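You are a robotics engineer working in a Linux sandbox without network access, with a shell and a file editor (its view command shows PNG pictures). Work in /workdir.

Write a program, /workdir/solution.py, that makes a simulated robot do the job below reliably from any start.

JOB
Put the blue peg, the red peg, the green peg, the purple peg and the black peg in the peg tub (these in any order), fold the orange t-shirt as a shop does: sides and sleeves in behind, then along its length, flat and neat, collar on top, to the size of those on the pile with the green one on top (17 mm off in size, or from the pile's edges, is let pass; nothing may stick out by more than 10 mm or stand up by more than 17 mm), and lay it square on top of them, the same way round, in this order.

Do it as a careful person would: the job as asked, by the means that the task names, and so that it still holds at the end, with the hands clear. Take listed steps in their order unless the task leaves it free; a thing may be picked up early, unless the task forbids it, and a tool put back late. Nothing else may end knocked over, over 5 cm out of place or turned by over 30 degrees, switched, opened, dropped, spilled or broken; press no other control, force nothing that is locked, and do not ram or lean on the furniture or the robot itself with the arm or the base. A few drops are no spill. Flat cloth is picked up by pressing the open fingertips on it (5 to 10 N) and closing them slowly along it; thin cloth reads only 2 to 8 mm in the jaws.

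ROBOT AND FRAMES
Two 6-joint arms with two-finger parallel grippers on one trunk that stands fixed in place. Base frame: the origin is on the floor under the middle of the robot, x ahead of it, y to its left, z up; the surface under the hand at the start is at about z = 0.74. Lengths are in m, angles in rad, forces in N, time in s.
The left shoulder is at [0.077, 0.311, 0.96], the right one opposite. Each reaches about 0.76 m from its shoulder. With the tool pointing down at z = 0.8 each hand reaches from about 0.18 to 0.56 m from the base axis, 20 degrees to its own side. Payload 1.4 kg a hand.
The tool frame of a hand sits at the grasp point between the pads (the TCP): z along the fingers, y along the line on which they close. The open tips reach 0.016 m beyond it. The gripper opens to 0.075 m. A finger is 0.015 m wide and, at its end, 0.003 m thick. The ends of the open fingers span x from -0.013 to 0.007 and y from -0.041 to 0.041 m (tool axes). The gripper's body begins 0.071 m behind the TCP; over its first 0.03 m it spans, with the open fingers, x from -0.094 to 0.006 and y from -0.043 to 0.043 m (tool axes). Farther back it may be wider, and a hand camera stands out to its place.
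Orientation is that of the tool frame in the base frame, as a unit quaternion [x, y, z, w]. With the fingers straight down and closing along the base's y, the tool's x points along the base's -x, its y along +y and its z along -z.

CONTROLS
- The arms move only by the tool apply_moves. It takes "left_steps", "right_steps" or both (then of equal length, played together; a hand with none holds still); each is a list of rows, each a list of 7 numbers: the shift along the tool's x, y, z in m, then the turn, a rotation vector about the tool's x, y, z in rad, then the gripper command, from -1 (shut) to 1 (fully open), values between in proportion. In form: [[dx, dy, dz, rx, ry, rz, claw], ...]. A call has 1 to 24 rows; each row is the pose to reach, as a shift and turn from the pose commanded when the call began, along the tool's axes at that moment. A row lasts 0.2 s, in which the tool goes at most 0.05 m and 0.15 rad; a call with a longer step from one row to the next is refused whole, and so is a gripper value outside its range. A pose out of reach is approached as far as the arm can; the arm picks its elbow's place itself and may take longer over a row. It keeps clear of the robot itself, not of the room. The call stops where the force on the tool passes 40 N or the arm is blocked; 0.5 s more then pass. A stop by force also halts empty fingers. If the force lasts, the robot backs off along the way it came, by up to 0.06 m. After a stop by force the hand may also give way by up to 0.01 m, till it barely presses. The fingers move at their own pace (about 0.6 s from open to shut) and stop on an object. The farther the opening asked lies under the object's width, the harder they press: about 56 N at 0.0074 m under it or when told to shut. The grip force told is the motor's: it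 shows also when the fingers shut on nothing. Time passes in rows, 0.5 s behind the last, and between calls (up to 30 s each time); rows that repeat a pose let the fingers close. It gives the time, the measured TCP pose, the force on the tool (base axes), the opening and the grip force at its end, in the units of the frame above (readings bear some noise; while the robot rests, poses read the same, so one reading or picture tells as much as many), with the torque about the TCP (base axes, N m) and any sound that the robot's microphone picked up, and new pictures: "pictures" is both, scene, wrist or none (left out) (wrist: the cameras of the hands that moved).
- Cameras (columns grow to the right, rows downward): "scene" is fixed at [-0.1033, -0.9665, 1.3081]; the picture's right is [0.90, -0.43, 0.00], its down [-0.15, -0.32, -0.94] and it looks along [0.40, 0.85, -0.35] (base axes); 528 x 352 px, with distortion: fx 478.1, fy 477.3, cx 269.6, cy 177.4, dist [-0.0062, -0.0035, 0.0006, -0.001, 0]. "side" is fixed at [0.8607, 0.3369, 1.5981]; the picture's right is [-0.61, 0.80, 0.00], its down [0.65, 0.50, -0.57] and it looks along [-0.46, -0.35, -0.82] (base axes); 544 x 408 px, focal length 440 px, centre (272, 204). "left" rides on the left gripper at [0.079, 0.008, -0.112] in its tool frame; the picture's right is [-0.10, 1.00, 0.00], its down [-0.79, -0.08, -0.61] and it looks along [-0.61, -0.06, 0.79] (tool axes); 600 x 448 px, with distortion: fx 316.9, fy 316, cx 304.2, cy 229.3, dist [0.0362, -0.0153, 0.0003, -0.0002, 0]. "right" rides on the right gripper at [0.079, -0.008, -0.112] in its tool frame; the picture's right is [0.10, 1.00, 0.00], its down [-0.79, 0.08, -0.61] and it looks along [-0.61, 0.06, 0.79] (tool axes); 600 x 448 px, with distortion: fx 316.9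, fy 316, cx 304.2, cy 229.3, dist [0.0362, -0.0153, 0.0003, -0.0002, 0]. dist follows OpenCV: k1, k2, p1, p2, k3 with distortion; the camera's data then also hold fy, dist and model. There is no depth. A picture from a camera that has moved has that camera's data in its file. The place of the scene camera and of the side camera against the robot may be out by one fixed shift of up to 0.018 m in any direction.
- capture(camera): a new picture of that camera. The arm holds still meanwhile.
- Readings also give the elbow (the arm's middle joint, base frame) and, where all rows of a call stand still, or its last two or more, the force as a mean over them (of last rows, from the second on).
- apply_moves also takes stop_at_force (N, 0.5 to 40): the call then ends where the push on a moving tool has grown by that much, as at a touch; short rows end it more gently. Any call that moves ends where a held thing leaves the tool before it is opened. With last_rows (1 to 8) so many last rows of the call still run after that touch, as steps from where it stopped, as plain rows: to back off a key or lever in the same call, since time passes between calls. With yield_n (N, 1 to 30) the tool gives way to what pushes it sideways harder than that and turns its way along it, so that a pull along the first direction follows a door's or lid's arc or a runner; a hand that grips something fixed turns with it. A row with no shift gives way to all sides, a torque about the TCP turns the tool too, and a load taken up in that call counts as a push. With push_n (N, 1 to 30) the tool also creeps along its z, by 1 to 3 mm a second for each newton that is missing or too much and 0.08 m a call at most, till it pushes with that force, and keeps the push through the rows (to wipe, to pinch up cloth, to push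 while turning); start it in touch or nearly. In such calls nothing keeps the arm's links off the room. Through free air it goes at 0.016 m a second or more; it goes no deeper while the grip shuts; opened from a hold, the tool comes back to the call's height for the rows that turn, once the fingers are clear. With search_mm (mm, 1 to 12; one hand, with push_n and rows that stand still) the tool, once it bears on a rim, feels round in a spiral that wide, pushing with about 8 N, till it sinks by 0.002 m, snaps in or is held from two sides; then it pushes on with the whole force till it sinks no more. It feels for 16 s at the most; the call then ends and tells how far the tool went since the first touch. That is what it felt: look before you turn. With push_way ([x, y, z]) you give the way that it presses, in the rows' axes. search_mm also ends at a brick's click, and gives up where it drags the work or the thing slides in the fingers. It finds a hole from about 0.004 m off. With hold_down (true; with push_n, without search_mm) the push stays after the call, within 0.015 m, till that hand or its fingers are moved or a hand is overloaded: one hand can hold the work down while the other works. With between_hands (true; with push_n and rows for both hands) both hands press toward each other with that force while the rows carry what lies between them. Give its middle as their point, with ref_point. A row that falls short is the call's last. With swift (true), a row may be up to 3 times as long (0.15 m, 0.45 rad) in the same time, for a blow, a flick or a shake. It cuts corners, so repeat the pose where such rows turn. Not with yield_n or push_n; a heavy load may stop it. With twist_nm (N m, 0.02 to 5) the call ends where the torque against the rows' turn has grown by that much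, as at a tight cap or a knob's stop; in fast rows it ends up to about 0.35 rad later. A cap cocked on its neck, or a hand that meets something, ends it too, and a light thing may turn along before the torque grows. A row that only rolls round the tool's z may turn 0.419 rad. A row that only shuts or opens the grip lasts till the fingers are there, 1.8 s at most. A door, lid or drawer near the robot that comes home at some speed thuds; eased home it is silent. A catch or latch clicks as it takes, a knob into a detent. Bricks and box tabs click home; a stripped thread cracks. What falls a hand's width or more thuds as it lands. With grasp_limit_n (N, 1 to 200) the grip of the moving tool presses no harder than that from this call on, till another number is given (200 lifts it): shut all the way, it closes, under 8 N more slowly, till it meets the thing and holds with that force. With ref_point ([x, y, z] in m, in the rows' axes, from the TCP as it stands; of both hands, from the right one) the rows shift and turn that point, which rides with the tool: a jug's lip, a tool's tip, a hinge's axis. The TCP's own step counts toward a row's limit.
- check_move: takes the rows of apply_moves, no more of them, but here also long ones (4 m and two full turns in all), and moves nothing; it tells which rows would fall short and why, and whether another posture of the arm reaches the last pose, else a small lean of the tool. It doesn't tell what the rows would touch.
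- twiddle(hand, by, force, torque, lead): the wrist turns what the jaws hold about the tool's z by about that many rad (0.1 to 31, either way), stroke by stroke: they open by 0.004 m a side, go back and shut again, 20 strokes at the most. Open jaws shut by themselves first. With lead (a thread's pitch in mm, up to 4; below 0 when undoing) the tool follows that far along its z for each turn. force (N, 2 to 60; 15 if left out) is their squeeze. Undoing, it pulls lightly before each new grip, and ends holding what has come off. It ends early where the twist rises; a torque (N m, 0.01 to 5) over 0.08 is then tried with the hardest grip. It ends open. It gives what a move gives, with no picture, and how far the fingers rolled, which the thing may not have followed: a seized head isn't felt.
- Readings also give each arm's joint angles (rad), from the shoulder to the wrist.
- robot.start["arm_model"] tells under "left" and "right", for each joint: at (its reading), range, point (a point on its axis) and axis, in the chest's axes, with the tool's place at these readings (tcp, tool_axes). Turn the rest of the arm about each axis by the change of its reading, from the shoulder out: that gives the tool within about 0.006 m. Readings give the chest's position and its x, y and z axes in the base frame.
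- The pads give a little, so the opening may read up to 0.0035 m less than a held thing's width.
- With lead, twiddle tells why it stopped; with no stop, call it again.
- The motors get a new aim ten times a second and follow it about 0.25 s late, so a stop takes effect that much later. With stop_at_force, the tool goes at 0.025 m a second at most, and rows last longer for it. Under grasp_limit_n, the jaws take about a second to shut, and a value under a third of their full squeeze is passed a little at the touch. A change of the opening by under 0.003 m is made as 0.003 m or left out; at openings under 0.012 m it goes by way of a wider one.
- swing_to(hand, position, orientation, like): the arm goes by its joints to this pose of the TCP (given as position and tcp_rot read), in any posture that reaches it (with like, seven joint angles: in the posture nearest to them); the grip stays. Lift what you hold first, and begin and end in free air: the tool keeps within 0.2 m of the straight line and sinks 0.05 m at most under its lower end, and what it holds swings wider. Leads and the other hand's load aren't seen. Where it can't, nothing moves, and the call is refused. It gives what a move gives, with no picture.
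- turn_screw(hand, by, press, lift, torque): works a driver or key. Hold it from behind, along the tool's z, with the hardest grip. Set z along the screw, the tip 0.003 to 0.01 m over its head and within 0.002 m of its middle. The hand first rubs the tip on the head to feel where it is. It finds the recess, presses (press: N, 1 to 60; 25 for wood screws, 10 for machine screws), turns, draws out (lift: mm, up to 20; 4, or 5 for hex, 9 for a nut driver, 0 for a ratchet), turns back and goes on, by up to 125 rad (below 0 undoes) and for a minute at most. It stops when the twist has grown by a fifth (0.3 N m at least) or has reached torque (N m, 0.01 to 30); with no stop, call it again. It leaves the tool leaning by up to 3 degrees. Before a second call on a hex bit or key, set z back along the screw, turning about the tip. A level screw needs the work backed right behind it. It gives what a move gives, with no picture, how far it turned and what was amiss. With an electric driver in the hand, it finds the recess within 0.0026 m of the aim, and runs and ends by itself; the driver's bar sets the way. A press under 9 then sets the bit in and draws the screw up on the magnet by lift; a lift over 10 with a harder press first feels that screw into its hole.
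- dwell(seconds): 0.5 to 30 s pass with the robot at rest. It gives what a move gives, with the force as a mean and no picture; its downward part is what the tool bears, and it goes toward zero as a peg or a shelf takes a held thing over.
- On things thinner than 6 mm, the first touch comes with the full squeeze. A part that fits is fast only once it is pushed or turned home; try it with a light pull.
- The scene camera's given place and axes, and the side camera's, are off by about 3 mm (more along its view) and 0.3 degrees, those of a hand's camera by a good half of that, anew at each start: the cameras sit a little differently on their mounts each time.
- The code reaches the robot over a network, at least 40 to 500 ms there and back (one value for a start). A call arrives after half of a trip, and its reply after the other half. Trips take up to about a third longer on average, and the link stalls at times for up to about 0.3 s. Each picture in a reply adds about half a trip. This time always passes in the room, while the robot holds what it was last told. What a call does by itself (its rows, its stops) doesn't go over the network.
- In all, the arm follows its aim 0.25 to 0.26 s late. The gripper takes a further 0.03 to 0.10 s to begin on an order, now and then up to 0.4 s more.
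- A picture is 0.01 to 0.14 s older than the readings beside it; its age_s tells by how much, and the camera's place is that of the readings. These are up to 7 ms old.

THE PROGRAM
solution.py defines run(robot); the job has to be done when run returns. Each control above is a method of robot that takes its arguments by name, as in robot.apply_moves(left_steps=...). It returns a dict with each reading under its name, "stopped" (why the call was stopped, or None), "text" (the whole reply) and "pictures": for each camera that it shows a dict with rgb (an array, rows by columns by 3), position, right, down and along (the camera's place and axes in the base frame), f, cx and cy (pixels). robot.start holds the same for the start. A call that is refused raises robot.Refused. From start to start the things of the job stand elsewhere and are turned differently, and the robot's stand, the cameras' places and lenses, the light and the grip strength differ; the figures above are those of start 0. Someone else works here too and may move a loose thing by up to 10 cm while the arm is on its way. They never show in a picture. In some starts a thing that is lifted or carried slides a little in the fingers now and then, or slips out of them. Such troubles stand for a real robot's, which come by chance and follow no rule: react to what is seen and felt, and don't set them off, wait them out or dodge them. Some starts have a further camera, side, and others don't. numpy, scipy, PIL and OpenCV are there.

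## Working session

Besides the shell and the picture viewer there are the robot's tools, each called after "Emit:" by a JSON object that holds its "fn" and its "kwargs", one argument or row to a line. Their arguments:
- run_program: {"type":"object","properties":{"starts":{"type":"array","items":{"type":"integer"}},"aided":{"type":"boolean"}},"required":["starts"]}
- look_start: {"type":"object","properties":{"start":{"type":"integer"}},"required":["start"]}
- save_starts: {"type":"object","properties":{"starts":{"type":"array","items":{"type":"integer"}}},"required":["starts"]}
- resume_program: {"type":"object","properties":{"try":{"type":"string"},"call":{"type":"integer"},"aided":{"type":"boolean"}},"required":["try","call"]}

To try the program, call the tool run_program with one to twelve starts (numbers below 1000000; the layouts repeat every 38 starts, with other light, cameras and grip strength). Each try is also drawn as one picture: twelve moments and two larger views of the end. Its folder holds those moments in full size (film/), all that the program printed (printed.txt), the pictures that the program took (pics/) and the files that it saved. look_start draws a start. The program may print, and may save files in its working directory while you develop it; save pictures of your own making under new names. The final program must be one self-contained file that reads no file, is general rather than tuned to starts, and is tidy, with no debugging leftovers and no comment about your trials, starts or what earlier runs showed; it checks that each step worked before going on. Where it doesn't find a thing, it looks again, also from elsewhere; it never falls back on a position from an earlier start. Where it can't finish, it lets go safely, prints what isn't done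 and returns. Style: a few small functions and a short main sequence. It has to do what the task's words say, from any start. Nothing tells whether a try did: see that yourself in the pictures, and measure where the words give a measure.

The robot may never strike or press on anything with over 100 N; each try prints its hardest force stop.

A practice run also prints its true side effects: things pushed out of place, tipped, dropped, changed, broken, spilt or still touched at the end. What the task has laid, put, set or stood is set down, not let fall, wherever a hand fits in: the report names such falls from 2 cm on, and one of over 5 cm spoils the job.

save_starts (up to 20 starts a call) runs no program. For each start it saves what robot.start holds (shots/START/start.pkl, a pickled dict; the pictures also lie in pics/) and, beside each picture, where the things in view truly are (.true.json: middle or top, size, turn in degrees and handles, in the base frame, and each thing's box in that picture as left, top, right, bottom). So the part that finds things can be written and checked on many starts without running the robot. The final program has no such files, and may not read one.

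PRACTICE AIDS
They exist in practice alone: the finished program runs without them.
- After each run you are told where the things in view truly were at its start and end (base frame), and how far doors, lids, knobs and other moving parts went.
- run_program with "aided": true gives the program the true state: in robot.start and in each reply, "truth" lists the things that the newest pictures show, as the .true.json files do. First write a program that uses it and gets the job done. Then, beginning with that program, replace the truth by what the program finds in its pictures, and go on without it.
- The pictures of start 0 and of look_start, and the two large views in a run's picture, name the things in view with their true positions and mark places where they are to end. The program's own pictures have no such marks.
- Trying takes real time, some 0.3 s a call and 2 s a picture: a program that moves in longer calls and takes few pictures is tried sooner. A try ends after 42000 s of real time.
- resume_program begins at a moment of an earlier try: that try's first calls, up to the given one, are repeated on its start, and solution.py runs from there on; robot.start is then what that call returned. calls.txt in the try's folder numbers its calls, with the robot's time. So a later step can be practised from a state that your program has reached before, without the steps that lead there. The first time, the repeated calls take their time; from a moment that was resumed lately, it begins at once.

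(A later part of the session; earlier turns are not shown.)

```bash
cd /workdir; cat src/c_cloth.py
```

```text
# ---------------------------------------------------------------- handling cloth

PACKET = np.array([0.229, 0.189])
PILE_TOP = TABLE + 0.042
NARROW = 0.016                                  # with this opening the fingers hide little of a picture
BESIDE = 0.007                                  # how far beside an edge the outer fingertip is set down
THIN, THICK = 0.034, 0.042                      # openings for pinching an edge of the shirt, and the fold across it


def retry(step, times=3):
    """Repeats a step that fails."""
    for _ in range(times - 1):
        try:
            return step()
        except Failed as e:
            note(None, "RETRY", e)
    return step()


def stance(arm, p, yaw, side=0, tilt=0, least=-25):
    """The hand's orientation nearest to a wanted one (in degrees) with which it reaches a place and the air above it."""
    options = [(abs(t - tilt - 1) + 2 * abs(turn) + 1.5 * abs(lean), t, turn, lean)
               for t, turn, lean in product(range(least, 56, 5), (0, -12, 12, -25, 25), (0, -10, 10, -20, 20, -35, 35))]
    for _, t, turn, lean in sorted(options):
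        R = pointing(yaw + rad(turn), rad(t), rad(side + lean))
        if arm.reaches(p, R) and arm.reaches(p + 0.02 * UP - 0.02 * R[:, 2], R):
            return R
    raise Failed(f"the place {np.round(p[:2], 2)} is out of the {arm.name} arm's reach")


def hover(rig, arm, p, R, z):
    """The shirt's outline, taken to lie at the height z, from just above a place that the hand is going to touch."""
    p = p + 0.03 * UP - 0.03 * R[:, 2]
    if box_distance(p[None], *rig.obstacles["tub"])[0] < 0.07:
        p[2] = RIM + 0.018
    rig.go(arm, p, R, OPEN)
    pic = rig.look(arm)
    return pic.ground(pic.cloth, z)


def touch(rig, hands, gap, press, rise):
    """Sets the open fingertips of one hand or both down from a small height and presses them on."""
    for arm, (p, R) in hands.items():
        if np.linalg.norm(arm.goal()[0] - p) > 0.12:
            rig.go(arm, p + (rise + 0.015) * UP - 0.02 * R[:, 2], R, gap)
    for arm, (p, R) in hands.items():
        arm.line(p + rise * UP, R, gap, pace=0.02)
    rig.settle(*hands)
    for arm, (p, R) in hands.items():
        arm.line(p, R, pace=0.008).stay(press=press)
    rig.play()
    for arm in hands:
        note(rig, "touch", arm=arm, snap=len(hands) > 1)


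def holding(arms, least=0.0008):
    return all(least < arm.opening < 0.015 for arm in arms)


def let_go(rig, arms, onward, gap=0.02, sweep=0.025):
    """Opens the fingers and strokes what they held flat."""
    for arm in arms:
        p = arm.goal()[0]
        arm.line(p + 0.004 * onward, gap=gap).line(p + 0.008 * onward).line(p + sweep * onward + 0.006 * UP, pace=0.01)
        arm.line(p + (sweep + 0.005) * onward + 0.04 * UP)
    rig.play()


def put_down(rig):
    """Lowers whatever the hands still hold, and opens them."""
    for arm in rig.arms:
        p = arm.goal()[0]
        if arm.gap == 0 and arm.opening > 0.0008:
            tops = [box[2] for box in rig.obstacles.values() if box[2] < TRAVEL and box_distance(at(p, 0)[None], *box)[0] < 0.03]
            with suppress(Failed):
                arm.line(at(p, max([TABLE, *tops]) + 0.02), pace=0.015)
    rig.play()
    for arm in rig.arms:
        if arm.gap == 0:
            arm.stay(3, gap=0.04)
    rig.play()


def pinch(rig, hands, inward, gap, rise, least):
    """Pinches edges up: one fingertip goes down beside the edge and closes on the other, which holds the cloth.
    Gives how much farther in than meant each hand came down."""
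    across = {arm: at(R[:, 1], 0) * np.sign(R[:, 1] @ inward) for arm, (_, R) in hands.items()}
    inner = {arm: edge + (gap - BESIDE) * across[arm] for arm, (edge, _) in hands.items()}
    touch(rig, {arm: (inner[arm] - gap / 2 * across[arm], hands[arm][1]) for arm in hands}, gap, 4.3, rise)
    deeper = {arm: (arm.pose()[0] - arm.goal()[0]) @ inward for arm in hands}
    for i, width in enumerate([*np.linspace(gap, 0.013, int((gap - 0.013) / 0.007) + 2)[1:], 0, 0, 0]):
        for arm in hands:
            arm.step(inner[arm] - max(width / 2, 0.002) * across[arm], hands[arm][1], width, 4.3 - 0.4 * (i % 2))
    done = rig.play()
    for arm in hands:
        note(rig, "shut", arm=arm, snap=len(hands) > 1)
    if not (done and holding(hands, least)):
        let_go(rig, hands, -inward * done)
        raise Failed("the shirt could not be pinched")
    return deeper


def drag(rig, start, end, spot, z, press):
    """Presses the open fingertips on a spot of a thing and slides that from one pose to another; gives the pose aimed at."""
    arm, turn, options = rig.right, end[2] - start[2], []
    first, last = placed(start, spot, z), placed(end, spot, z)

    def tilts(p, yaw):
        return [t for t in rad(sorted(range(-25, 56, 5), key=abs))
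                if arm.reaches(p, pointing(yaw, t)) and arm.reaches(p + 0.03 * UP, pointing(yaw, t))]

    for off in rad(np.arange(-60, 61, 12)):
        yaw = (arm.bearing(first) + arm.bearing(last) - turn) / 2 + off
        options += [(abs(a) + abs(b) + 0.1 * abs(off), yaw, a, b) for a, b in product(tilts(first, yaw)[:1], tilts(last, yaw + turn)[:1])]
    if abs(turn) > 1 and min(options, default=[1])[0] > 0.6:
        return drag(rig, start, np.r_[end[:2], start[2] + turn / 3], spot, z, press)
    if not options:
        raise Failed(f"the way from {np.round(start[:2], 2)} to {np.round(end[:2], 2)} is out of reach")
    _, yaw, a, b = min(options)
    touch(rig, {arm: (first, pointing(yaw, a))}, OPEN, press, 0.016 if z < TABLE + 0.01 else 0.03)
    target = arm.pose()[0] + last - first
    for s in np.linspace(0, 1, int(max(np.linalg.norm(last - first) / 0.012, abs(turn) / 0.08)) + 2)[1:]:
        arm.step(placed(start + s * (end - start), spot, z), pointing(yaw + 1.025 * s * turn, a + s * (b - a)), press=press)
    arm.stay(press=0.9 * press)
    done = rig.play()
    for _ in range(3):
        note(rig, "dragged", target - arm.pose()[0], arm=arm)
        short = at(target - arm.pose()[0], 0)
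        if not done or np.linalg.norm(short) < 0.02:
            break
        arm.line(arm.goal()[0] + short, press=press, pace=0.008)
        done = rig.play()
    here = at(arm.pose()[0], z)
    arm.line(here).line(here + 0.03 * UP)
    rig.play()
    return end


class Hold:
    """Both hands pinch the end of the folded shirt that lies away from its collar."""

    def __init__(self, rig, pose, outline, gap, offsets=None):
        """With the hands' known offsets the grips are set square to the shirt; without, they follow its edge."""
        self.rig, self.offsets = rig, {}
        end, ahead, hands, grips = np.percentile(outline[:, 0], 3), heading(pose[2]), {}, {}

        def grip(points, side):
            v = max(edge_at(points, end + 0.05, side) - 0.022, 0.058)
            return median(points[(np.abs(side * points[:, 1] - v) < 0.012) & (np.abs(points[:, 0] - end) < 0.04), 0]), side * v

        self.tilt = 25 if grip(outline, 1)[1] - grip(outline, -1)[1] > 0.132 else 30
        for arm in (rig.right, rig.left):
            side = self.side(arm, pose)
            u, v = grip(outline, side)
            p = placed(pose, (u, v), TABLE + 0.005)
            R = self.facing(arm, p + 0.012 * ahead, pose, 4)
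            seen = placed(pose, grip(local(pose, hover(rig, arm, p + 0.012 * ahead + 0.006 * UP, R, p[2])), side), p[2])
            note(rig, "grip", arm.name, np.array([u, v]), "offset", seen - p)
            if np.linalg.norm(seen - p) > 0.04:
                raise Failed("the shirt has moved")
            grips[arm], self.offsets[arm], hands[arm] = (u, side * v), seen - p, (seen, R)
        if offsets:
            along = {arm: (p - offsets[arm]) @ ahead for arm, (p, _) in hands.items()}
            hands = {arm: (p + (np.mean([*along.values()]) - along[arm]) * ahead, R) for arm, (p, R) in hands.items()}
            grips = {arm: (np.mean([u for u, _ in grips.values()]), v) for arm, (_, v) in grips.items()}
        deeper = pinch(rig, hands, ahead, gap, 0.024, 0.002)
        self.grips = {arm: (u + gap - BESIDE + deeper[arm], v) for arm, (u, v) in grips.items()}
        self.u = np.mean([u for u, _ in self.grips.values()])
        note(rig, "deeper", np.array([*deeper.values()]))

    @staticmethod
    def side(arm, frame):
        return arm.side * np.sign(np.cos(frame[2]))

    def facing(self, arm, p, frame, lean):
        """The hand points to the shirt's middle line, leaning out of the other hand's way."""
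        side = self.side(arm, frame)
        return stance(arm, p, frame[2] - side * np.pi / 2, side * lean, self.tilt, self.tilt)

    def poses(self, frame, u, z, slope):
        """The hands' poses at a place along a frame and a height, with the cloth hanging from them at a slope in degrees."""
        cos, sin = heading(rad(slope))[:2]
        places = {arm: placed(frame, (u + (depth - self.u) * cos, self.side(arm, frame) * v), z - (depth - self.u) * sin) + self.offsets[arm]
                  for arm, (depth, v) in self.grips.items()}
        return {arm: (p, self.facing(arm, p, frame, 5 + 17 * cos)) for arm, p in places.items()}

    def reaches(self, frame, *way):
        with suppress(Failed):
            return self.poses(frame, *way)

    def carry(self, frame, *ways, again=True):
        """Takes the hands through some (place along a frame, height, slope)."""
        for way in ways:
            ends = self.poses(frame, *way)
            count = int(max(np.linalg.norm(p - arm.goal()[0]) for arm, (p, _) in ends.items()) / 0.016) + 1
            for arm, (p, R) in ends.items():
                p0, R0 = arm.goal()
                for s in np.arange(1, count + 1) / count:
                    arm.step(p0 + s * (p - p0), blend(R0, R, s))
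        done = self.rig.play()
        for arm in self.grips:
            note(self.rig, "carried", done, arm=arm, snap=True)
        if not holding(self.grips):
            raise Failed("the shirt slipped out of a hand")
        if not done and again:
            self.carry(frame, ways[-1], again=False)

    def lift(self, frame, *way):
        """Lifts the end a little; if it slips, puts it back."""
        low = {arm: arm.goal() for arm in self.grips}
        try:
            self.carry(frame, way)
        except Failed:
            for arm, (p, R) in low.items():
                arm.line(p + 0.005 * UP, R, pace=0.015)
            let_go(self.rig, self.grips, -heading(frame[2]))
            raise


# ---------------------------------------------------------------- folding the shirt

ALONG, LINES = (0.02, 0.34), (0.087, 0.088)     # the side folds: distances from the hem, and from the middle line
RIM_POINTS = np.vstack([np.linspace(a, b, int(np.linalg.norm(b - a) / 0.005) + 2) for a, b in zip(OUTLINE, np.roll(OUTLINE, -1, 0))])


def see_shirt(rig, shirt, known):
    """The shirt's pose, found by a known part of its outline, and its whole outline in that frame."""
    rig.park(rig.left)
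    for _ in range(3):
        pics = [rig.overlook(rig.right, placed(shirt, (0.22, 0.11 * side)), 0.39, -side * rad(75), NARROW) for side in (1, -1)]
        points = merged(*(pic.ground(pic.cloth, TABLE + 0.004) for pic in pics), shirt)
        before, shirt = shirt, align(known, points, shirt)
        note(rig, "shirt", shirt, shirt - before, pics=pics)
        if np.linalg.norm(shirt[:2] - before[:2]) < 0.04:
            break
    return shirt, local(shirt, points)


def bring_near(rig, shirt, outline, edge, too_far):
    """Slides the shirt, as far as there is room, till it is within easy reach; gives its new pose, or None if it stays."""
    rim = placed(shirt, outline[::15])
    hem = min(rim[:, 0])

    def room(shift):
        return min(box_distance(rim + shift, *rig.obstacles[name]).min() for name in ("pile", "tub"))

    def cost(shift):
        overhang = max(min(edge + 0.01, hem), 0.25) - hem - shift[0]
        return (max(too_far(shift), 0) + 0.2 * np.linalg.norm(shift) + 0.015 * shift.any()
                + 3 * max(overhang, 0) + 3 * max(least - room(shift), 0))

    least = min(0.04, room(0))
    shift = min((np.array([x, y, 0]) / 100 for x, y in product(range(-12, 10), range(-14, 21))), key=cost)
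    note(rig, "slide", shift, "edge", edge, "room", room(0), room(shift), "far", too_far(0 * shift), too_far(shift))
    if not shift.any():
        return None
    right, left = edge_at(outline, 0.13, -1), edge_at(outline, 0.13, 1)
    way = local((0, 0, shirt[2]), shift / np.linalg.norm(shift))
    lead = min(0.15, ((left + right) / 2 - 0.06) / (abs(way[1]) + 1e-6))
    return drag(rig, shirt, shirt + shift, (0.23, 0.4 * (left - right)) + lead * way, CLOTH, 3.0)


def fold_corner(rig, shirt, side, guess, corner, lines, least):
    """Pinches the outline near a guess and lays it over the fold line, as the given corner of the open shirt or as it lies."""
    arm, inward = rig.right, -side * heading(shirt[2] + np.pi / 2)
    outward, within, along, lands, slack = ((135, 0.04, 0.02, 0.02, 0.01) if guess[0] < 0.07 else
                                            (76, 0.035 if corner is None else 0.07, -0.003, -0.011, 0.006))
    guess = placed(shirt, np.multiply(guess, [1, side]), CLOTH)
    points = hover(rig, arm, guess, stance(arm, guess + 0.015 * inward, shirt[2], -4 * side), CLOTH)
    points = points[np.linalg.norm(points - guess, axis=1) < within]
    if len(points) < 10:
        raise Failed("a corner of the shirt is not where it should be")
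    seen = points[np.argsort(points @ heading(shirt[2] + side * rad(outward)))[-3:]].mean(0)
    corner = local(shirt, seen) * [1, side] if corner is None else corner
    line = np.interp(corner[0], ALONG, lines)
    note(rig, "corner", side, corner, "line", line, "off", local(shirt, seen) - local(shirt, guess))
    place = at(seen, TABLE + 0.002) + along * heading(shirt[2])
    R0 = stance(arm, place + 0.012 * inward, shirt[2], -4 * side)
    pinch(rig, {arm: (place, R0)}, inward, THIN, 0.016, least)
    start, flap = arm.goal()[0], max(corner[1] + BESIDE - THIN - line, 0.015)
    floor = np.clip(arm.pose()[0][2] - 0.003, TABLE, TABLE + 0.012)
    end = placed(shirt, (corner[0] + lands, side * (line - flap + slack)), floor + (0.02 if side > 0 and flap > 0.1 else 0.012))
    R1 = stance(arm, end, shirt[2], 15 * side)
    for a in np.linspace(0, np.pi, int(np.linalg.norm(end - start) / 0.015) + 2)[1:]:
        share = 0.3 * (1 - np.cos(a)) + 0.4 * a / np.pi
        arm.line(start + share * (end - start) + 0.7 * flap * np.sin(a) * UP, blend(R0, R1, share))
    if not rig.play() and holding([arm]):
        arm.line(end, R1, pace=0.015)
        rig.play()
    note(rig, "laid", arm=arm)
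    let_go(rig, [arm], inward)


def sticking_out(outline, side, lines):
    """What is left to fold on one side, as (where it lies, which corner of the open shirt it is, if known)."""
    points = outline * [1, side]
    out = points[points[:, 1] > np.interp(points[:, 0], ALONG, lines) + 0.03]
    sleeve = out[out[:, 0] > 0.2]
< truncated lines 301-319 >
...te(rig, "right edge off", off)
    for attempt in range(7):
        jobs = sticking_out(outline, side, lines)
        if not jobs:
            return shirt, outline
        try:
            for job in jobs:
                fold_corner(rig, shirt, side, *job, lines, 0.0015 if attempt < 2 else 0.0008)
        except Failed as e:
            note(rig, "RETRY", e)
        shirt, outline = see_shirt(rig, shirt, known)
    raise Failed("a side of the shirt would not stay folded in")


def centred(shirt, outline):
    """The frame along the middle of the shirt with its sides folded, and the outline in it."""
    stations = np.array([0.04, 0.13, 0.22, 0.31, 0.39])
    right, left = (np.array([edge_at(outline, u, side) for u in stations]) for side in (-1, 1))
    slope, middle = np.polyfit(stations, (left - right) / 2, 1)
    note(None, "strip", right, left, "length", np.percentile(outline[:, 0], [3, 99.5]))
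    return np.r_[placed(shirt, (0, middle))[:2], shirt[2] + slope], local((0, middle, slope), outline)


def fold_length(rig, strip, outline, edge):
    """Lifts the hem with both hands, which draws the shirt nearer, and lays it on the shoulders; gives the packet's rough pose."""
    fold = max(edge + 0.04, 0.27)
    moved = bring_near(rig, strip, outline, edge, lambda shift: rig.left.span((fold + 0.17, strip[1] + shift[1] + 0.07)) - 0.58)

    def take():
        pose, rim = centred(*see_shirt(rig, strip if moved is None else moved, outline))
        hold = Hold(rig, pose, rim, THIN)
        hold.lift(pose, hold.u + 0.015, TABLE + 0.07, 60)
        return pose, rim, hold

    strip, outline, hold = retry(take)
    back = hold.u + fold - 0.04 - strip[0]
    hold.carry(strip, (back, TABLE + 0.27, 85))
    hold.carry(strip, (back + 0.015, TABLE + 0.19, 95), (back + 0.08, TABLE + 0.168, 115), (back + 0.14, TABLE + 0.12, 140))
    pic = rig.look(rig.right)
    guess = np.r_[placed(strip, (fold - 0.21 - strip[0], -0.008))[:2], strip[2]]
    points = pic.ground(pic.cloth, TABLE + 0.004) - hold.offsets[rig.right]
    collar = outline[(outline[:, 0] > 0.41) & (np.abs(outline[:, 1]) < 0.07)]
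    base = align(collar, points[local(guess, points)[:, 0] > 0.36], guess, 0.013)
    note(rig, "base", local(guess, placed(base, (0.4, 0))) - (0.4, 0), base[2] - guess[2], pics=[pic])
    end = 0.445 - hold.u
    hold.carry(np.r_[placed(base, (0, 0.009))[:2], base[2]], (end - 0.02, TABLE + 0.055, 165), (end, TABLE + 0.025, 180))
    rig.settle(*rig.arms, within=0.004)
    let_go(rig, rig.arms, heading(base[2]))
    return np.r_[placed(base, (0.34, 0))[:2], base[2]]


def fold_shirt(rig, shirt):
    """Folds the sides in and the hem up; gives the folded shirt's pose and the table's near edge."""
    find_pile(rig, placed(shirt, [(0.17, -0.42), (0.17, -0.55), (0.0, -0.45), (0.33, -0.45)]))
    shirt, outline = see_shirt(rig, shirt, RIM_POINTS)
    edge = table_edge(rig.overlook(rig.right, shirt, 0.35, rad(-80)), shirt)
    for side in (-1, 1):
        shirt, outline = fold_side(rig, shirt, outline, side, edge)
    save(rig, "strip", shirt=shirt, outline=outline, edge=edge)
    packet, size, _ = see_packet(rig, fold_length(rig, shirt, outline, edge), TABLE)
    if np.abs(size - PACKET).max() > 0.04:
        raise Failed(f"the folded shirt measures {np.round(size, 3)} m")
    return packet, edge


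# ---------------------------------------------------------------- onto the pile

AROUND = np.array([[0, 0.2, 0], [0, -0.2, 0], [0.15, 0, 0]])


def find_pile(rig, places):
    """The pose of the pile's top shirt, from straight above it."""
    def see(pic):
        patch = max(pic.blobs("green", 1500), key=len, default=None)
        if patch is not None and see_pile(pic) is None:
            pic = rig.overlook(rig.right, pic.ground(patch, PILE_TOP).mean(0), 0.4, -np.pi / 2, NARROW)
        return see_pile(pic)

    rig.obstacles.pop("pile", None)
    pile = search(rig, rig.right, "pile with the green t-shirt", see, places)
    again = see_pile(rig.overlook(rig.right, pile, 0.4, pile[2] - np.pi / 2, NARROW))
    pile = pile if again is None else again
    rig.obstacles["pile"] = pile, PACKET, PILE_TOP
    note(rig, "pile", pile, truth="green")
    return pile


def see_packet(rig, guess, z):
    """Pose (middle, heading to the collar), size and outline of the folded shirt that lies on the height z."""
    def see(pic):
        patches = [(pic, pixels) for pixels in pic.blobs("orange", 4000) if len(pixels) > 100]
        return min(patches, key=lambda patch: np.linalg.norm(local(guess, pic.ground(patch[1], z).mean(0))), default=None)

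    rig.park(rig.left)
    for _ in range(3):
        pic = rig.overlook(rig.right, guess, 0.355 + z - TABLE, wrap(guess[2], np.pi) + (np.pi / 2 if z == TABLE else -np.pi / 2), NARROW)
        pic, pixels = see(pic) or search(rig, rig.right, "folded shirt", see, guess + AROUND)
        box = fit_box(pic, pixels[::2], z + np.array([0.004, 0.016]))
        points = pic.ground(pixels, z + 0.012)
        before, (guess, size) = guess, frame_round(points, guess[2] + wrap(box[0][2] - guess[2], np.pi / 2))
        note(rig, "packet", guess, size, "fit", box[1], box[2], pics=[pic], truth="orange")
        if np.linalg.norm(guess[:2] - before[:2]) < 0.025:
            break
    return guess, size, local(guess, points)


def move_to(rig, see, pose, goal, z, press):
    """Slides a folded thing, with the fingertips pressed on it at the height z, till it is seen near a goal."""
    for attempt in range(4):
        way, turn = local(goal, pose), abs(pose[2] - goal[2])
        if np.linalg.norm(way) < 0.02 + 0.004 * attempt and turn < 0.2 + 0.03 * attempt:
            return pose
        lead = 0.04 * (z > TABLE + 0.03 and np.linalg.norm(way) > 0.1)
        pose = see(drag(rig, pose, goal, -lead * way / np.linalg.norm(way), z, press))
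    if np.linalg.norm(pose[:2] - goal[:2]) > 0.04 or abs(pose[2] - goal[2]) > rad(22):
        raise Failed(f"a folded shirt could not be slid to {np.round(goal[:2], 2)}")
    return pose


BENDS = np.c_[[-5.5, -3.5, -2, -1, 0, 1, 2, 3.5, 5.5]]      # curvatures along which a push can steer the pile
STRIDES = 0.012 * np.arange(45)
SIDES = np.array([1, -1j])[:, None, None]       # which way its near and its left side are pushed; the plane is taken as complex
SPOTS = -SIDES * (PACKET[:, None, None] / 2 + 0.013j * BENDS)        # where they are pushed for each bend


def arcs(arm, place, yaw, edge, spare):
    """Where pushes take the pile, by side, bend and stride: its places (NaN if out of reach) and headings."""
    yaw = np.asarray(yaw)[..., None, None, None] + BENDS * STRIDES * np.abs(SIDES)
    ahead = SIDES * np.exp(1j * yaw)
    place = np.asarray(place)[..., None, None, None] + STRIDES[1] * (np.cumsum(ahead, -1) - ahead)
    spot = place + SPOTS * np.exp(1j * yaw)
    out = spot - complex(*arm.points[0, :2])
    fits = np.abs(out) + spare < 0.515 + 0.155 * np.maximum(np.cos(np.angle(out / ahead)), -0.3)
    fits &= (spot.real - spare > edge + 0.04) & (((spot - 0.06 * ahead).real - spare > 0.265) | (spot.imag + spare < -0.62))
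    return np.where(np.logical_and.accumulate(fits, -1) | (STRIDES == 0), place, np.nan), yaw


def steer(arm, pile, home, edge):
    """The first of the two pushes that take the pile nearest to its home: its way, its spot and the pile's poses."""
    def miss(place, yaw):
        return np.hypot(np.abs(place - complex(*home[:2])), 0.1 * (yaw - home[2]))

    places, yaws = arcs(arm, complex(*pile[:2]), pile[2], edge, 0)
    effort = (0.01 + 0.1 * SIDES.real + 0.005 * BENDS ** 2) * STRIDES
    cost = miss(*arcs(arm, places, yaws, edge, 0.035)) + 1.5 * effort + 0.004 * (STRIDES > 0)
    cost = np.nan_to_num(cost, nan=9).min((3, 4, 5)) + effort + (STRIDES < 0.02)
    side, bend, last = np.unravel_index(cost.argmin(), cost.shape)
    path = np.c_[places[side, bend].real, places[side, bend].imag, yaws[side, bend]][:min(last + 1, 9)]
    if cost.min() < miss(complex(*pile[:2]), pile[2]):
        return SIDES[side, 0, 0], SPOTS[side, bend, 0], path
    return None


def push(rig, way, spot, path, clearance):
    """Feels for the table beside the pile and pushes the pile's side just above it with the shut fingertips,
    as far along a path as the hand gets; gives the pose aimed at, and whether the hand ran freely."""
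    arm = rig.right
    rig.obstacles.pop("pile", None)

    def poses(turn, tilt, spin):
        middle = spot + 0.009j * way * np.sign(turn)
        stops = [(path[0], middle - 0.032 * way), *((pose, middle - 0.003 * way) for pose in path)]
        hands = [(placed(pose, (c.real, c.imag), TABLE + 0.003), pointing(pose[2] + np.angle(way) + turn, tilt, 0, spin)) for pose, c in stops]
        return list(takewhile(lambda hand: arm.reaches(*hand), hands))

    hands = max((poses(*rad(hand)) for hand in product((0, 15, -15, 30, -30), (38, 45, 30), (90, -90))), key=len)
    note(rig, "push", np.angle(way), np.array([spot.real, spot.imag]), path[0], "to", path[max(len(hands) - 2, 0)], "of", len(path), len(hands) - 1)
    if len(hands) < 3:
        return path[0], True
    touch(rig, {arm: hands[0]}, 0.0, 2.5, 0.018)
    height, rise = np.clip(arm.pose()[0][2], TABLE - 0.006, TABLE + 0.014) + clearance, 0.0
    arm.line(at(hands[0][0], height + 0.01)).line(at(hands[0][0] + hands[1][0], 2 * height) / 2, pace=0.008)
    rig.settle(arm, within=0.004)
    for i, (p, R) in enumerate(hands[1:]):
        arm.line(at(p, height + rise), R, pace=0.015)
        if i % 2 == 0 or i == len(hands) - 2:
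            free = rig.play()
            if not free:
                break
            note(rig, "leg", rise, arm=arm)
            rise = np.clip(rise + 0.6 * (height - arm.pose()[0][2]), -0.012, 0.012)
    note(rig, "pushed", arm=arm, snap=True)
    arm.line(at(arm.pose()[0], height + 0.012) - 0.02 * heading(path[i, 2] + np.angle(way)))
    rig.play()
    return path[i], free


def push_back(rig, see, pile, home, edge):
    """Pushes the pile back to where it lay; gives its pose."""
    clearance = 0.006
    for attempt in range(12):
        note(rig, "home", local(pile, home), np.degrees(pile[2] - home[2]))
        there = np.linalg.norm(pile[:2] - home[:2]) < 0.015 + 0.0015 * attempt and abs(pile[2] - home[2]) < 0.3
        plan = None if there else steer(rig.right, pile, home, edge)
        if plan is None:
            break
        aim, free = push(rig, *plan, clearance)
        clearance += 0.002 * (not free)
        pile = see(aim)
    return pile


def work_places(rig, edge):
    """Poses side by side for the folded shirt, turned round, and for the pile, in which both hands reach them."""
    def cost(p):
        room = box_distance(at(p, TABLE)[None], *rig.obstacles["tub"])[0]
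        return p[0] - p[1] + 5 * max(0.16 - room, 0) + 5 * max(rig.right.span(p) - 0.46, 0)

    x, y = min(np.array(list(product(max(edge + 0.1, 0.335) + np.arange(0, 0.06, 0.01), np.arange(-0.2, 0.01, 0.01)))), key=cost)
    return np.array([x, y, np.pi]), np.array([max(edge + 0.105, 0.385), y - 0.228, 0.05])


def pile_offsets(rig, pile):
    """How far each hand has to go from where it reckons, to put its corner of the shirt on the pile's corner."""
    offsets = {}
    for arm in rig.arms:
        p = placed(pile, (-0.09, arm.side * 0.07), PILE_TOP + 0.035)
        rig.go(arm, p, stance(arm, p, pile[2] - arm.side * np.pi / 2, arm.side * 15, 25, 25), OPEN)
        pic = rig.look(arm)
        points = local(pile, pic.ground(max(pic.blobs("green", 1500), key=len, default=[]), TABLE + 0.03))
        u = median(points[(np.abs(arm.side * points[:, 1] - 0.06) < 0.015) & (points[:, 0] < -0.07), 0])
        offsets[arm] = np.array([u + 0.108, arm.side * (edge_at(points, -0.06, arm.side) - 0.09)])
        note(rig, "probe", arm.name, offsets[arm])
        if np.linalg.norm(offsets[arm]) > 0.04:
            raise Failed("the pile has moved")
    common = np.mean([u for u, _ in offsets.values()])
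    return {arm: placed((0, 0, pile[2]), (0.5 * u + 0.35 * common - 0.0007 * arm.side - 0.005, v + 0.003 * arm.side), 0)
            for arm, (u, v) in offsets.items()}


def lay_on_pile(rig, packet, pile, offsets):
    """Lifts the folded shirt by its fold and lays it on the pile, collar end first."""
    def take():
        pose, size, outline = see_packet(rig, packet, TABLE)
        hold = Hold(rig, pose, outline, THICK, offsets)
        hold.lift(pose, hold.u + 0.003, TABLE + 0.05, 30)
        return pose, size[0] / 2, hold

    packet, half, hold = retry(take)
    hang = half - hold.u + 0.005
    top = PILE_TOP + hang + 0.03
    hold.carry(packet, (-0.02, top, 90))
    hold.offsets = offsets
    far = next((u for u in half + np.arange(0.04, -0.2, -0.02) if hold.reaches(pile, u, top, 80)), 0)
    note(rig, "far", far - half)
    hold.carry(pile, (far, top, 80), (far - 0.01, top - 0.055, 75))
    hold.carry(pile, (half - 0.07, PILE_TOP + 0.6 * hang, 50), (hold.u + 0.03, PILE_TOP + 0.05, 20))
    hold.offsets[rig.left] += 0.006 * UP        # the left arm sags at this reach
    hold.carry(pile, (hold.u, PILE_TOP + 0.022, 0))
    rig.settle(*rig.arms)
    note(rig, "down", arm=rig.left)
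    note(rig, "down", arm=rig.right)
    let_go(rig, rig.arms, -heading(pile[2]), 0.025, 0.04)


def stack(rig, packet, edge):
    """Brings the pile within reach of both hands, lays the folded shirt over onto it, and pushes it back."""
    turned, near = work_places(rig, edge)
    packet = move_to(rig, lambda guess: see_packet(rig, guess, TABLE)[0], packet, turned, TABLE + 0.015, 5.5)
    home = pile = find_pile(rig, [rig.obstacles["pile"][0]])

    def see(guess):
        return see_packet(rig, guess, PILE_TOP)[0] if covered else find_pile(rig, [guess, home])

    covered = False
    try:
        pile = move_to(rig, see, pile, near, PILE_TOP - 0.003, 6.5)
        try:
            offsets = pile_offsets(rig, pile)
        except Failed:
            rig.park(rig.left)
            pile = move_to(rig, see, see(pile), near, PILE_TOP - 0.003, 6.5)
            offsets = pile_offsets(rig, pile)
        save(rig, "near", packet=packet, pile=pile, home=home)
        lay_on_pile(rig, packet, pile, offsets)
        covered = True
        packet, size, outline = see_packet(rig, pile, PILE_TOP)
        note(rig, "LAID", local(pile, packet), np.degrees(packet[2] - pile[2]), size)
        save(rig, "laid", packet=packet, pile=pile, home=home)
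        note_side(rig, pile)
    finally:
        put_down(rig)
        rig.park(rig.left)
        end = push_back(rig, see, pile if covered else see(pile), home, edge)
    edges = np.abs(np.percentile(local(pile, placed(packet, outline)), [1, 99], axis=0)) - PACKET / 2
    if max(np.abs(edges).max(), np.abs(size - PACKET).max()) > 0.017:
        raise Failed(f"the shirt measures {np.round(size, 3)} m and lies up to {np.abs(edges).max():.3f} m off the pile's edges")
    if np.linalg.norm(end[:2] - home[:2]) > 0.05 or abs(end[2] - home[2]) > rad(30):
        raise Failed("the pile is not back in its place")
```

```bash
cd /workdir; sed -n 296,335p src/c_cloth.py; cat src/b_see.py
```

```text
def sticking_out(outline, side, lines):
    """What is left to fold on one side, as (where it lies, which corner of the open shirt it is, if known)."""
    points = outline * [1, side]
    out = points[points[:, 1] > np.interp(points[:, 0], ALONG, lines) + 0.03]
    sleeve = out[out[:, 0] > 0.2]
    if len(out) < 15:
        return []
    if (np.linalg.norm(out - HALF[0], axis=1) < 0.015).any() and (sleeve[:, 1] > 0.22).any():
        return [(HALF[0], HALF[0]), ((0.295, 0.245), HALF[3])]
    tip = sleeve[sleeve[:, 1].argmax()] if len(sleeve) > 15 else out[(out @ [-0.4, 1]).argmax()]
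    return [(tip, HALF[0] if tip[0] < 0.07 else HALF[3] if tip[1] > 0.2 else None)]


def fold_side(rig, shirt, outline, side, edge):
    """Folds one side and its sleeve in, then whatever still sticks out; the second side makes up the width."""
    lines, sleeves = np.array(LINES), [(0.32, 0.25), (0.32, 0.25 * side)]
    known = RIM_POINTS[RIM_POINTS[:, 1] > -0.04] if side < 0 else outline[outline[:, 1] < 0.06]
    moved = bring_near(rig, shirt, outline, edge, lambda shift: max(rig.right.span(p + shift) for p in placed(shirt, sleeves)) - 0.63)
    if moved is not None:
        shirt, outline = see_shirt(rig, moved, known)
    if side > 0:
        off = np.array([edge_at(outline, 0.07, -1), edge_at(outline, 0.31, -1)]) - lines + [0, 0.003]
        lines -= np.clip(0.65 * off, -0.015, 0.012)
        note(rig, "right edge off", off)
    for attempt in range(7):
        jobs = sticking_out(outline, side, lines)
        if not jobs:
            return shirt, outline
        try:
            for job in jobs:
                fold_corner(rig, shirt, side, *job, lines, 0.0015 if attempt < 2 else 0.0008)
        except Failed as e:
            note(rig, "RETRY", e)
        shirt, outline = see_shirt(rig, shirt, known)
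    raise Failed("a side of the shirt would not stay folded in")


def centred(shirt, outline):
    """The frame along the middle of the shirt with its sides folded, and the outline in it."""
    stations = np.array([0.04, 0.13, 0.22, 0.31, 0.39])


# ---------------------------------------------------------------- seeing

def table_colour(rgb, known=None):
    """The colour of the bright plain surfaces in a picture, or the known one if it shows few of them."""
    pixels = rgb[::3, ::3].reshape(-1, 3).astype(np.float32) + 1
    plain = pixels[(pixels.min(1) > 0.66 * pixels.max(1)) & (pixels.mean(1) > (60 if known is None else 0.6 * known.mean()))]
    if known is not None and len(plain) < 0.1 * len(pixels):
        return known
    return np.median(plain[plain.sum(1) > 0.85 * np.percentile(plain.sum(1), 90)], 0)


class Picture:
    """A picture of a hand camera. Its place follows the arm's calibration."""

    def __init__(self, data, arm):
        self.arm, self.q = arm, arm.q
        self.colour = cv2.GaussianBlur(data["rgb"].astype(np.float32), (0, 0), 0.8) / table_colour(data["rgb"], arm.white)
        self.K = np.array([[data["f"], 0, data["cx"]], [0, data.get("fy", data["f"]), data["cy"]], [0, 0, 1.0]])
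        self.dist = np.array(data.get("dist", np.zeros(5)), float)
        tip, R = arm.chain(self.q)[:2]
        self.mount = R.T @ (data["position"] - tip), R.T @ np.array([data["right"], data["down"], data["along"]]).T

    def place(self):
        tip, R = self.arm.corrected(self.q)[:2]
        return tip + R @ (self.mount[0] + self.arm.errors[6:9]), R @ rot(self.arm.errors[9:12]) @ self.mount[1]

    def rays(self, pixels):
        if not len(pixels):
            return np.zeros((0, 3))
        flat = cv2.undistortPoints(np.asarray(pixels, float).reshape(-1, 1, 2), self.K, self.dist)[:, 0]
        rays = np.c_[flat, np.ones(len(flat))]
        return rays / np.linalg.norm(rays, axis=1, keepdims=True)

    def ground(self, pixels, z):
        """Where the pixels' rays meet the height z."""
        c, R = self.place()
        d = self.rays(pixels) @ R.T
        return c + d * ((z - c[2]) / np.minimum(d[:, 2], -1e-3))[:, None]

    def sample(self, image, points):
        """An image's values at a grid of base points; NaN where these are not seen."""
        c, R = self.place()
        seen = (points - c) @ R
        flat = seen[..., :2] / np.maximum(seen[..., 2:], 1e-4)
        r2 = np.minimum((flat ** 2).sum(-1, keepdims=True), 3)
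        xy = flat * (1 + self.dist[0] * r2 + self.dist[1] * r2 ** 2) * self.K.diagonal()[:2] + self.K[:2, 2]
        xy = np.clip(xy, -9, 2000).astype(np.float32)
        return cv2.remap(np.where(self.hidden, np.nan, image).astype(np.float32), xy[..., 0], xy[..., 1],
                         cv2.INTER_LINEAR, borderValue=np.nan)

    @cached_property
    def dark(self):
        _, saturation, value = self.hsv
        return (value < 0.2) | ((value < 0.38) & (saturation < 0.45))

    @cached_property
    def hidden(self):
        """The robot's own dark parts, with what they mirror between them, and the picture's border."""
        labels = cv2.connectedComponents(self.dark.astype(np.uint8))[1]
        own = np.isin(labels, labels[-1][labels[-1] > 0]).astype(np.uint8)
        own = cv2.morphologyEx(own, cv2.MORPH_CLOSE, np.ones((1, 85)))
        own[[0, -1]] = own[:, [0, -1]] = 1
        return cv2.dilate(own, np.ones((7, 7))) > 0

    @cached_property
    def hsv(self):
        return np.moveaxis(cv2.cvtColor(self.colour, cv2.COLOR_RGB2HSV), -1, 0)

    def mask(self, name):
        hue, saturation, value = self.hsv
        if name == "black":
            found = self.dark & (saturation < 0.6) & ~self.hidden
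        else:
            middle, reach, least = HUES[name]
            found = (np.abs(wrap(hue - middle, 360)) < reach) & (saturation > least) & (saturation * value > 0.09)
        return cv2.morphologyEx(found.astype(np.uint8), cv2.MORPH_OPEN, np.ones((3, 3)))

    def blobs(self, name, least=100):
        """For each patch of a colour, the pixels of its outline that are seen steeply and not hidden."""
        found, across = [], np.arange(-4, 5.01, 0.5)
        for c in cv2.findContours(self.mask(name), cv2.RETR_EXTERNAL, cv2.CHAIN_APPROX_NONE)[0]:
            if cv2.contourArea(c) < least:
                continue
            t = (np.roll(c, -3, 0) - np.roll(c, 3, 0))[:, 0]
            keep = ~self.hidden[c[:, 0, 1], c[:, 0, 0]] & t.any(1)
            keep &= (self.rays(c[:, 0]) @ self.place()[1].T)[:, 2] < -0.4
            if keep.sum() < 12:
                continue
            c, n = c[keep, 0], (np.c_[-t[:, 1], t[:, 0]] / np.linalg.norm(t + 1e-6, axis=1, keepdims=True))[keep]
            xy = (c[:, None] + n[:, None] * across[:, None]).astype(np.float32)
            v = cv2.remap(self.colour, xy[..., 0], xy[..., 1], cv2.INTER_LINEAR, borderMode=cv2.BORDER_REPLICATE)
            if name != "black":
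                v = v - v.mean(2, keepdims=True)
            step = v[:, :1] - v[:, -1:]
            share = np.clip(((v - v[:, -1:]) * step).sum(2) / ((step ** 2).sum(2) + 1e-6), 0, 1)
            found.append(c + n * (across[0] - 0.25 + 0.5 * share.sum(1, keepdims=True)))
        return found

    @cached_property
    def cloth(self):
        """The outline of the orange shirt, as pixels."""
        return np.vstack([np.zeros((0, 2))] + self.blobs("orange", 1500))


HUES = {"orange": (23, 11, 0.5), "yellow": (52, 14, 0.5), "green": (135, 45, 0.2),
        "red": (355, 14, 0.5), "blue": (215, 28, 0.4), "purple": (280, 32, 0.3)}


CORNERS = np.array([[0.5, 0.5], [0.5, -0.5], [-0.5, -0.5], [-0.5, 0.5]])
PEG, TUB, RIM = np.array([0.076, 0.022]), np.array([0.123, 0.123]), TABLE + 0.06


def hull(pixels):
    """Those of an outline's pixels that lie on its convex hull."""
    return pixels[nearest_side(pixels, cv2.convexHull(pixels.astype(np.float32))[:, 0])[1] < 1.5]


def fit_box(pic, pixels, heights, size=None):
    """Pose (x, y, yaw along its length) and size of a box that fills an outline between some heights."""
    layers = np.array([pic.ground(pixels, z)[:, :2] for z in heights])
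    (x, y), sides, turn = cv2.minAreaRect((layers.mean(0) * 1000).astype(np.float32))
    guess = np.array([x / 1000, y / 1000, rad(turn + 90 * (sides[0] < sides[1])), max(sides) / 1000, min(sides) / 1000])

    def misfit(v):
        return (np.abs(local(v, layers)) - (v[3:] if size is None else np.array(size)) / 2).max(2).min(0)

    best = guess
    for scale in (0.006, 0.0015):
        best = least_squares(lambda v: np.r_[misfit(v), (v - guess) * [0.05, 0.05, 0, 0.05, 0.05]], best, loss="cauchy", f_scale=scale,
                             x_scale=[1, 1, 10, 1, 1]).x
    return best[:3], best[3:], np.median(np.abs(misfit(best)))


# The shirt's outline as it lies open: distance from the hem, and from the middle line.
HALF = np.array([[0.0, 0.166], [0.267, 0.166], [0.2505, 0.2045], [0.3444, 0.2615], [0.4028, 0.1653],
                 [0.4424, 0.0674], [0.4536, 0.0543], [0.4428, 0.0311], [0.439, 0.0]])
OUTLINE = np.vstack([HALF, HALF[-2::-1] * [1, -1]])
CLOTH = TABLE + 0.002


def match_shirt(pics):
    """The rough pose (middle of the hem, heading to the collar) of the open shirt, and how well it fits."""
    cell = 0.005
    grid = np.stack(np.meshgrid(np.arange(-0.1, 1.2, cell), np.arange(-1.0, 0.6, cell), [CLOTH], indexing="ij"), -1)[:, :, 0]
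    seen = np.sign(np.nansum([p.sample(2.0 * p.mask("orange") - 1, grid) for p in pics], 0)).astype(np.float32)
    best = 0, None
    for yaw in rad(np.arange(-40, 41, 4)):
        inside = np.zeros((160, 160), np.uint8)
        cv2.fillPoly(inside, [np.int32(placed((0.2, 0.4, yaw), OUTLINE)[:, 1::-1] / cell)], 1)
        template = 2.0 * inside - cv2.dilate(inside, np.ones((17, 17)))
        _, score, _, (col, row) = cv2.minMaxLoc(cv2.matchTemplate(seen, template.astype(np.float32), cv2.TM_CCORR))
        if score / np.abs(template).sum() > best[0]:
            best = score / np.abs(template).sum(), np.r_[grid[row, col, :2] + [0.2, 0.4], yaw]
    return best[::-1]


def nearest_side(points, polygon):
    """For each point, the index of the nearest side of a polygon and the distance to it."""
    d = np.roll(polygon, -1, 0) - polygon
    t = np.clip(((points[:, None] - polygon) * d).sum(2) / (d * d).sum(1), 0, 1)
    gap = np.linalg.norm(points[:, None] - polygon - t[..., None] * d, axis=2)
    return gap.argmin(1), gap.min(1)


def calibrate(arm, pics, shirt):
    """Fits an arm's errors and the open shirt's pose to the outlines in that arm's pictures."""
    spread = np.r_[rad([1.0, 0.8, 1.3, 2.5, 2.0, 2.5]), [0.002] * 3, rad([0.3] * 3), [0.003] * 3]

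    def misfit(x, views):
        arm.correct(x[3:])
        corners, out = placed(x[:3], OUTLINE, CLOTH), []
        for pic, rays, sides in views:
            c, R = pic.place()
            n = np.cross(corners - c, np.roll(corners, -1, 0) - c)
            out.append(pic.K[0, 0] * ((n / np.linalg.norm(n, axis=1, keepdims=True))[sides] * (rays @ R.T)).sum(1))
        return np.concatenate(out)

    def cost(x, views, scale):
        e = misfit(x, views)
        return np.r_[0.3 * e / (1 + (e / scale) ** 2) ** 0.3, (x[:3] - shirt) / 0.1, x[3:] / spread]

    x = np.r_[shirt, arm.errors]
    for scale in (20, 8, 3, 1.5, 1.5):
        views = []
        for pic in pics:
            points = local(x[:3], pic.ground(pic.cloth[::6], CLOTH))
            sides, gap = nearest_side(points, OUTLINE)
            views.append((pic, pic.rays(pic.cloth[::6][gap < 0.06]), sides[gap < 0.06]))
        if sum(len(v[1]) for v in views) < 30:
            raise Failed("too little of the shirt is seen")
        x = least_squares(cost, x, args=(views, scale), x_scale=0.01, max_nfev=6).x
    return x[:3], np.median(np.abs(misfit(x, views)))


def align(known, points, pose, step=0.04):
    """The pose near a guess at which a known part of the shirt's outline lies on the seen points."""
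    if min(len(known), len(points)) < 30:
        raise Failed("too little of the shirt is seen")
    tree, middle = cKDTree(points[:, :2]), known.mean(0)
    known, best = known[::len(known) // 200 + 1] - middle, np.r_[placed(pose, middle)[:2], pose[2]]
    moves = np.array(list(product((0, -1, 1, -2, 2), repeat=3))) * [1, 1, 2.5]
    while step > 0.0005:
        best = min(best + step * moves, key=lambda x: np.minimum(tree.query(placed(x, known)[:, :2])[0], step + 0.006).mean())
        step /= 2
    return np.r_[placed(best, -middle)[:2], best[2]]


def merged(first, second, pose):
    """Two views of one outline near a pose, each moved half way to the other."""
    other = align(local(pose, second), first, pose, 0.005)
    return placed((pose + other) / 2, np.vstack([local(other, first), local(pose, second)]))


def frame_round(points, yaw):
    """The pose of the box with a given heading that encloses an outline, and the box's size."""
    low, high = np.percentile(local((0, 0, yaw), points), [1, 99], axis=0)
    return np.r_[placed((0, 0, yaw), (low + high) / 2)[:2], yaw], high - low


def median(values):
    if len(values) < 3:
        raise Failed("an edge of the shirt is not where it should be")
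    return np.median(values)


def edge_at(outline, u, side):
    """How far from the middle line an outline lies on one side, about u along it."""
    v = side * outline[np.abs(outline[:, 0] - u) < 0.025, 1]
    return median(v[v > 0.04])


def table_edge(pic, shirt):
    """The x up to which the table is seen to go on in front of the hem."""
    x = shirt[0] - np.arange(0.015, 0.2, 0.002)
    grid = np.stack(np.meshgrid(x, shirt[1] + np.arange(-0.08, 0.08, 0.005), [TABLE]), -1)[:, :, 0]
    light = np.nan_to_num(pic.sample(pic.colour.mean(2), grid))
    ends = np.abs(light[:, 4:] - light[:, :-4]) > 0.07 * light[:, :-4]
    ends[:, -1] = True
    return np.median(x[ends.argmax(1)[light[:, 0] > 0]]) if light[:, 0].any() else x[0]


def see_pile(pic):
    """Pose (middle, heading to the collar) of the green shirt, or None; its print lies away from the collar."""
    for pixels in sorted(pic.blobs("green", 1500), key=len, reverse=True):
        pose, size, error = fit_box(pic, pixels, TABLE + np.array([0.028, 0.036]))
        spots = np.stack(np.meshgrid(np.linspace(-0.4, 0.4, 60) * size[0], np.linspace(-0.35, 0.35, 30) * size[1]), -1)
        printed = pic.sample(pic.colour[..., 0] > 0.6, placed(pose, spots, TABLE + 0.04)) > 0.5
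        if np.abs(size - [0.207, 0.176]).max() < 0.022 and error < 0.004 and printed.any():
            return frame_round(pic.ground(pixels, TABLE + 0.032), wrap(pose[2] + np.pi * (spots[printed, 0].mean() > 0)))[0]
    return None


def see_peg(pic, colour):
    """Pose (middle, heading along it) of a peg that lies on the table, or None."""
    found = []
    for pixels in pic.blobs(colour, 120):
        if np.ptp(pic.ground(pixels, TABLE), axis=0).max() < 0.13:
            pose, size, error = fit_box(pic, hull(pixels), TABLE + np.array([0.002, 0.008, 0.015]))
            around = pic.sample(pic.hsv[2], placed(pose, CORNERS[None] * (PEG + 0.03)))
            if (np.abs(size - PEG) < [0.016, 0.011]).all() and pose[0] > 0.13 and (around > 0.4).sum() > 1 + (colour == "black"):
                found.append((np.abs(size - PEG).sum() + error, pose))
    return min(found, key=lambda f: f[0])[1] if found else None


def see_tub(pic):
    """Pose of the yellow tub, or None."""
    patches = [b for b in pic.blobs("yellow", 300) if np.ptp(pic.ground(b, RIM), axis=0).max() > 0.04]
    if patches:
        pixels = np.vstack(patches)[::2]
        pose, _, error = fit_box(pic, pixels, np.linspace(TABLE + 0.004, RIM, 7), TUB)
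        if error < 0.003 and np.ptp(local(pose, pic.ground(pixels, RIM)), axis=0).min() > 0.09:
            return pose
    return None
```

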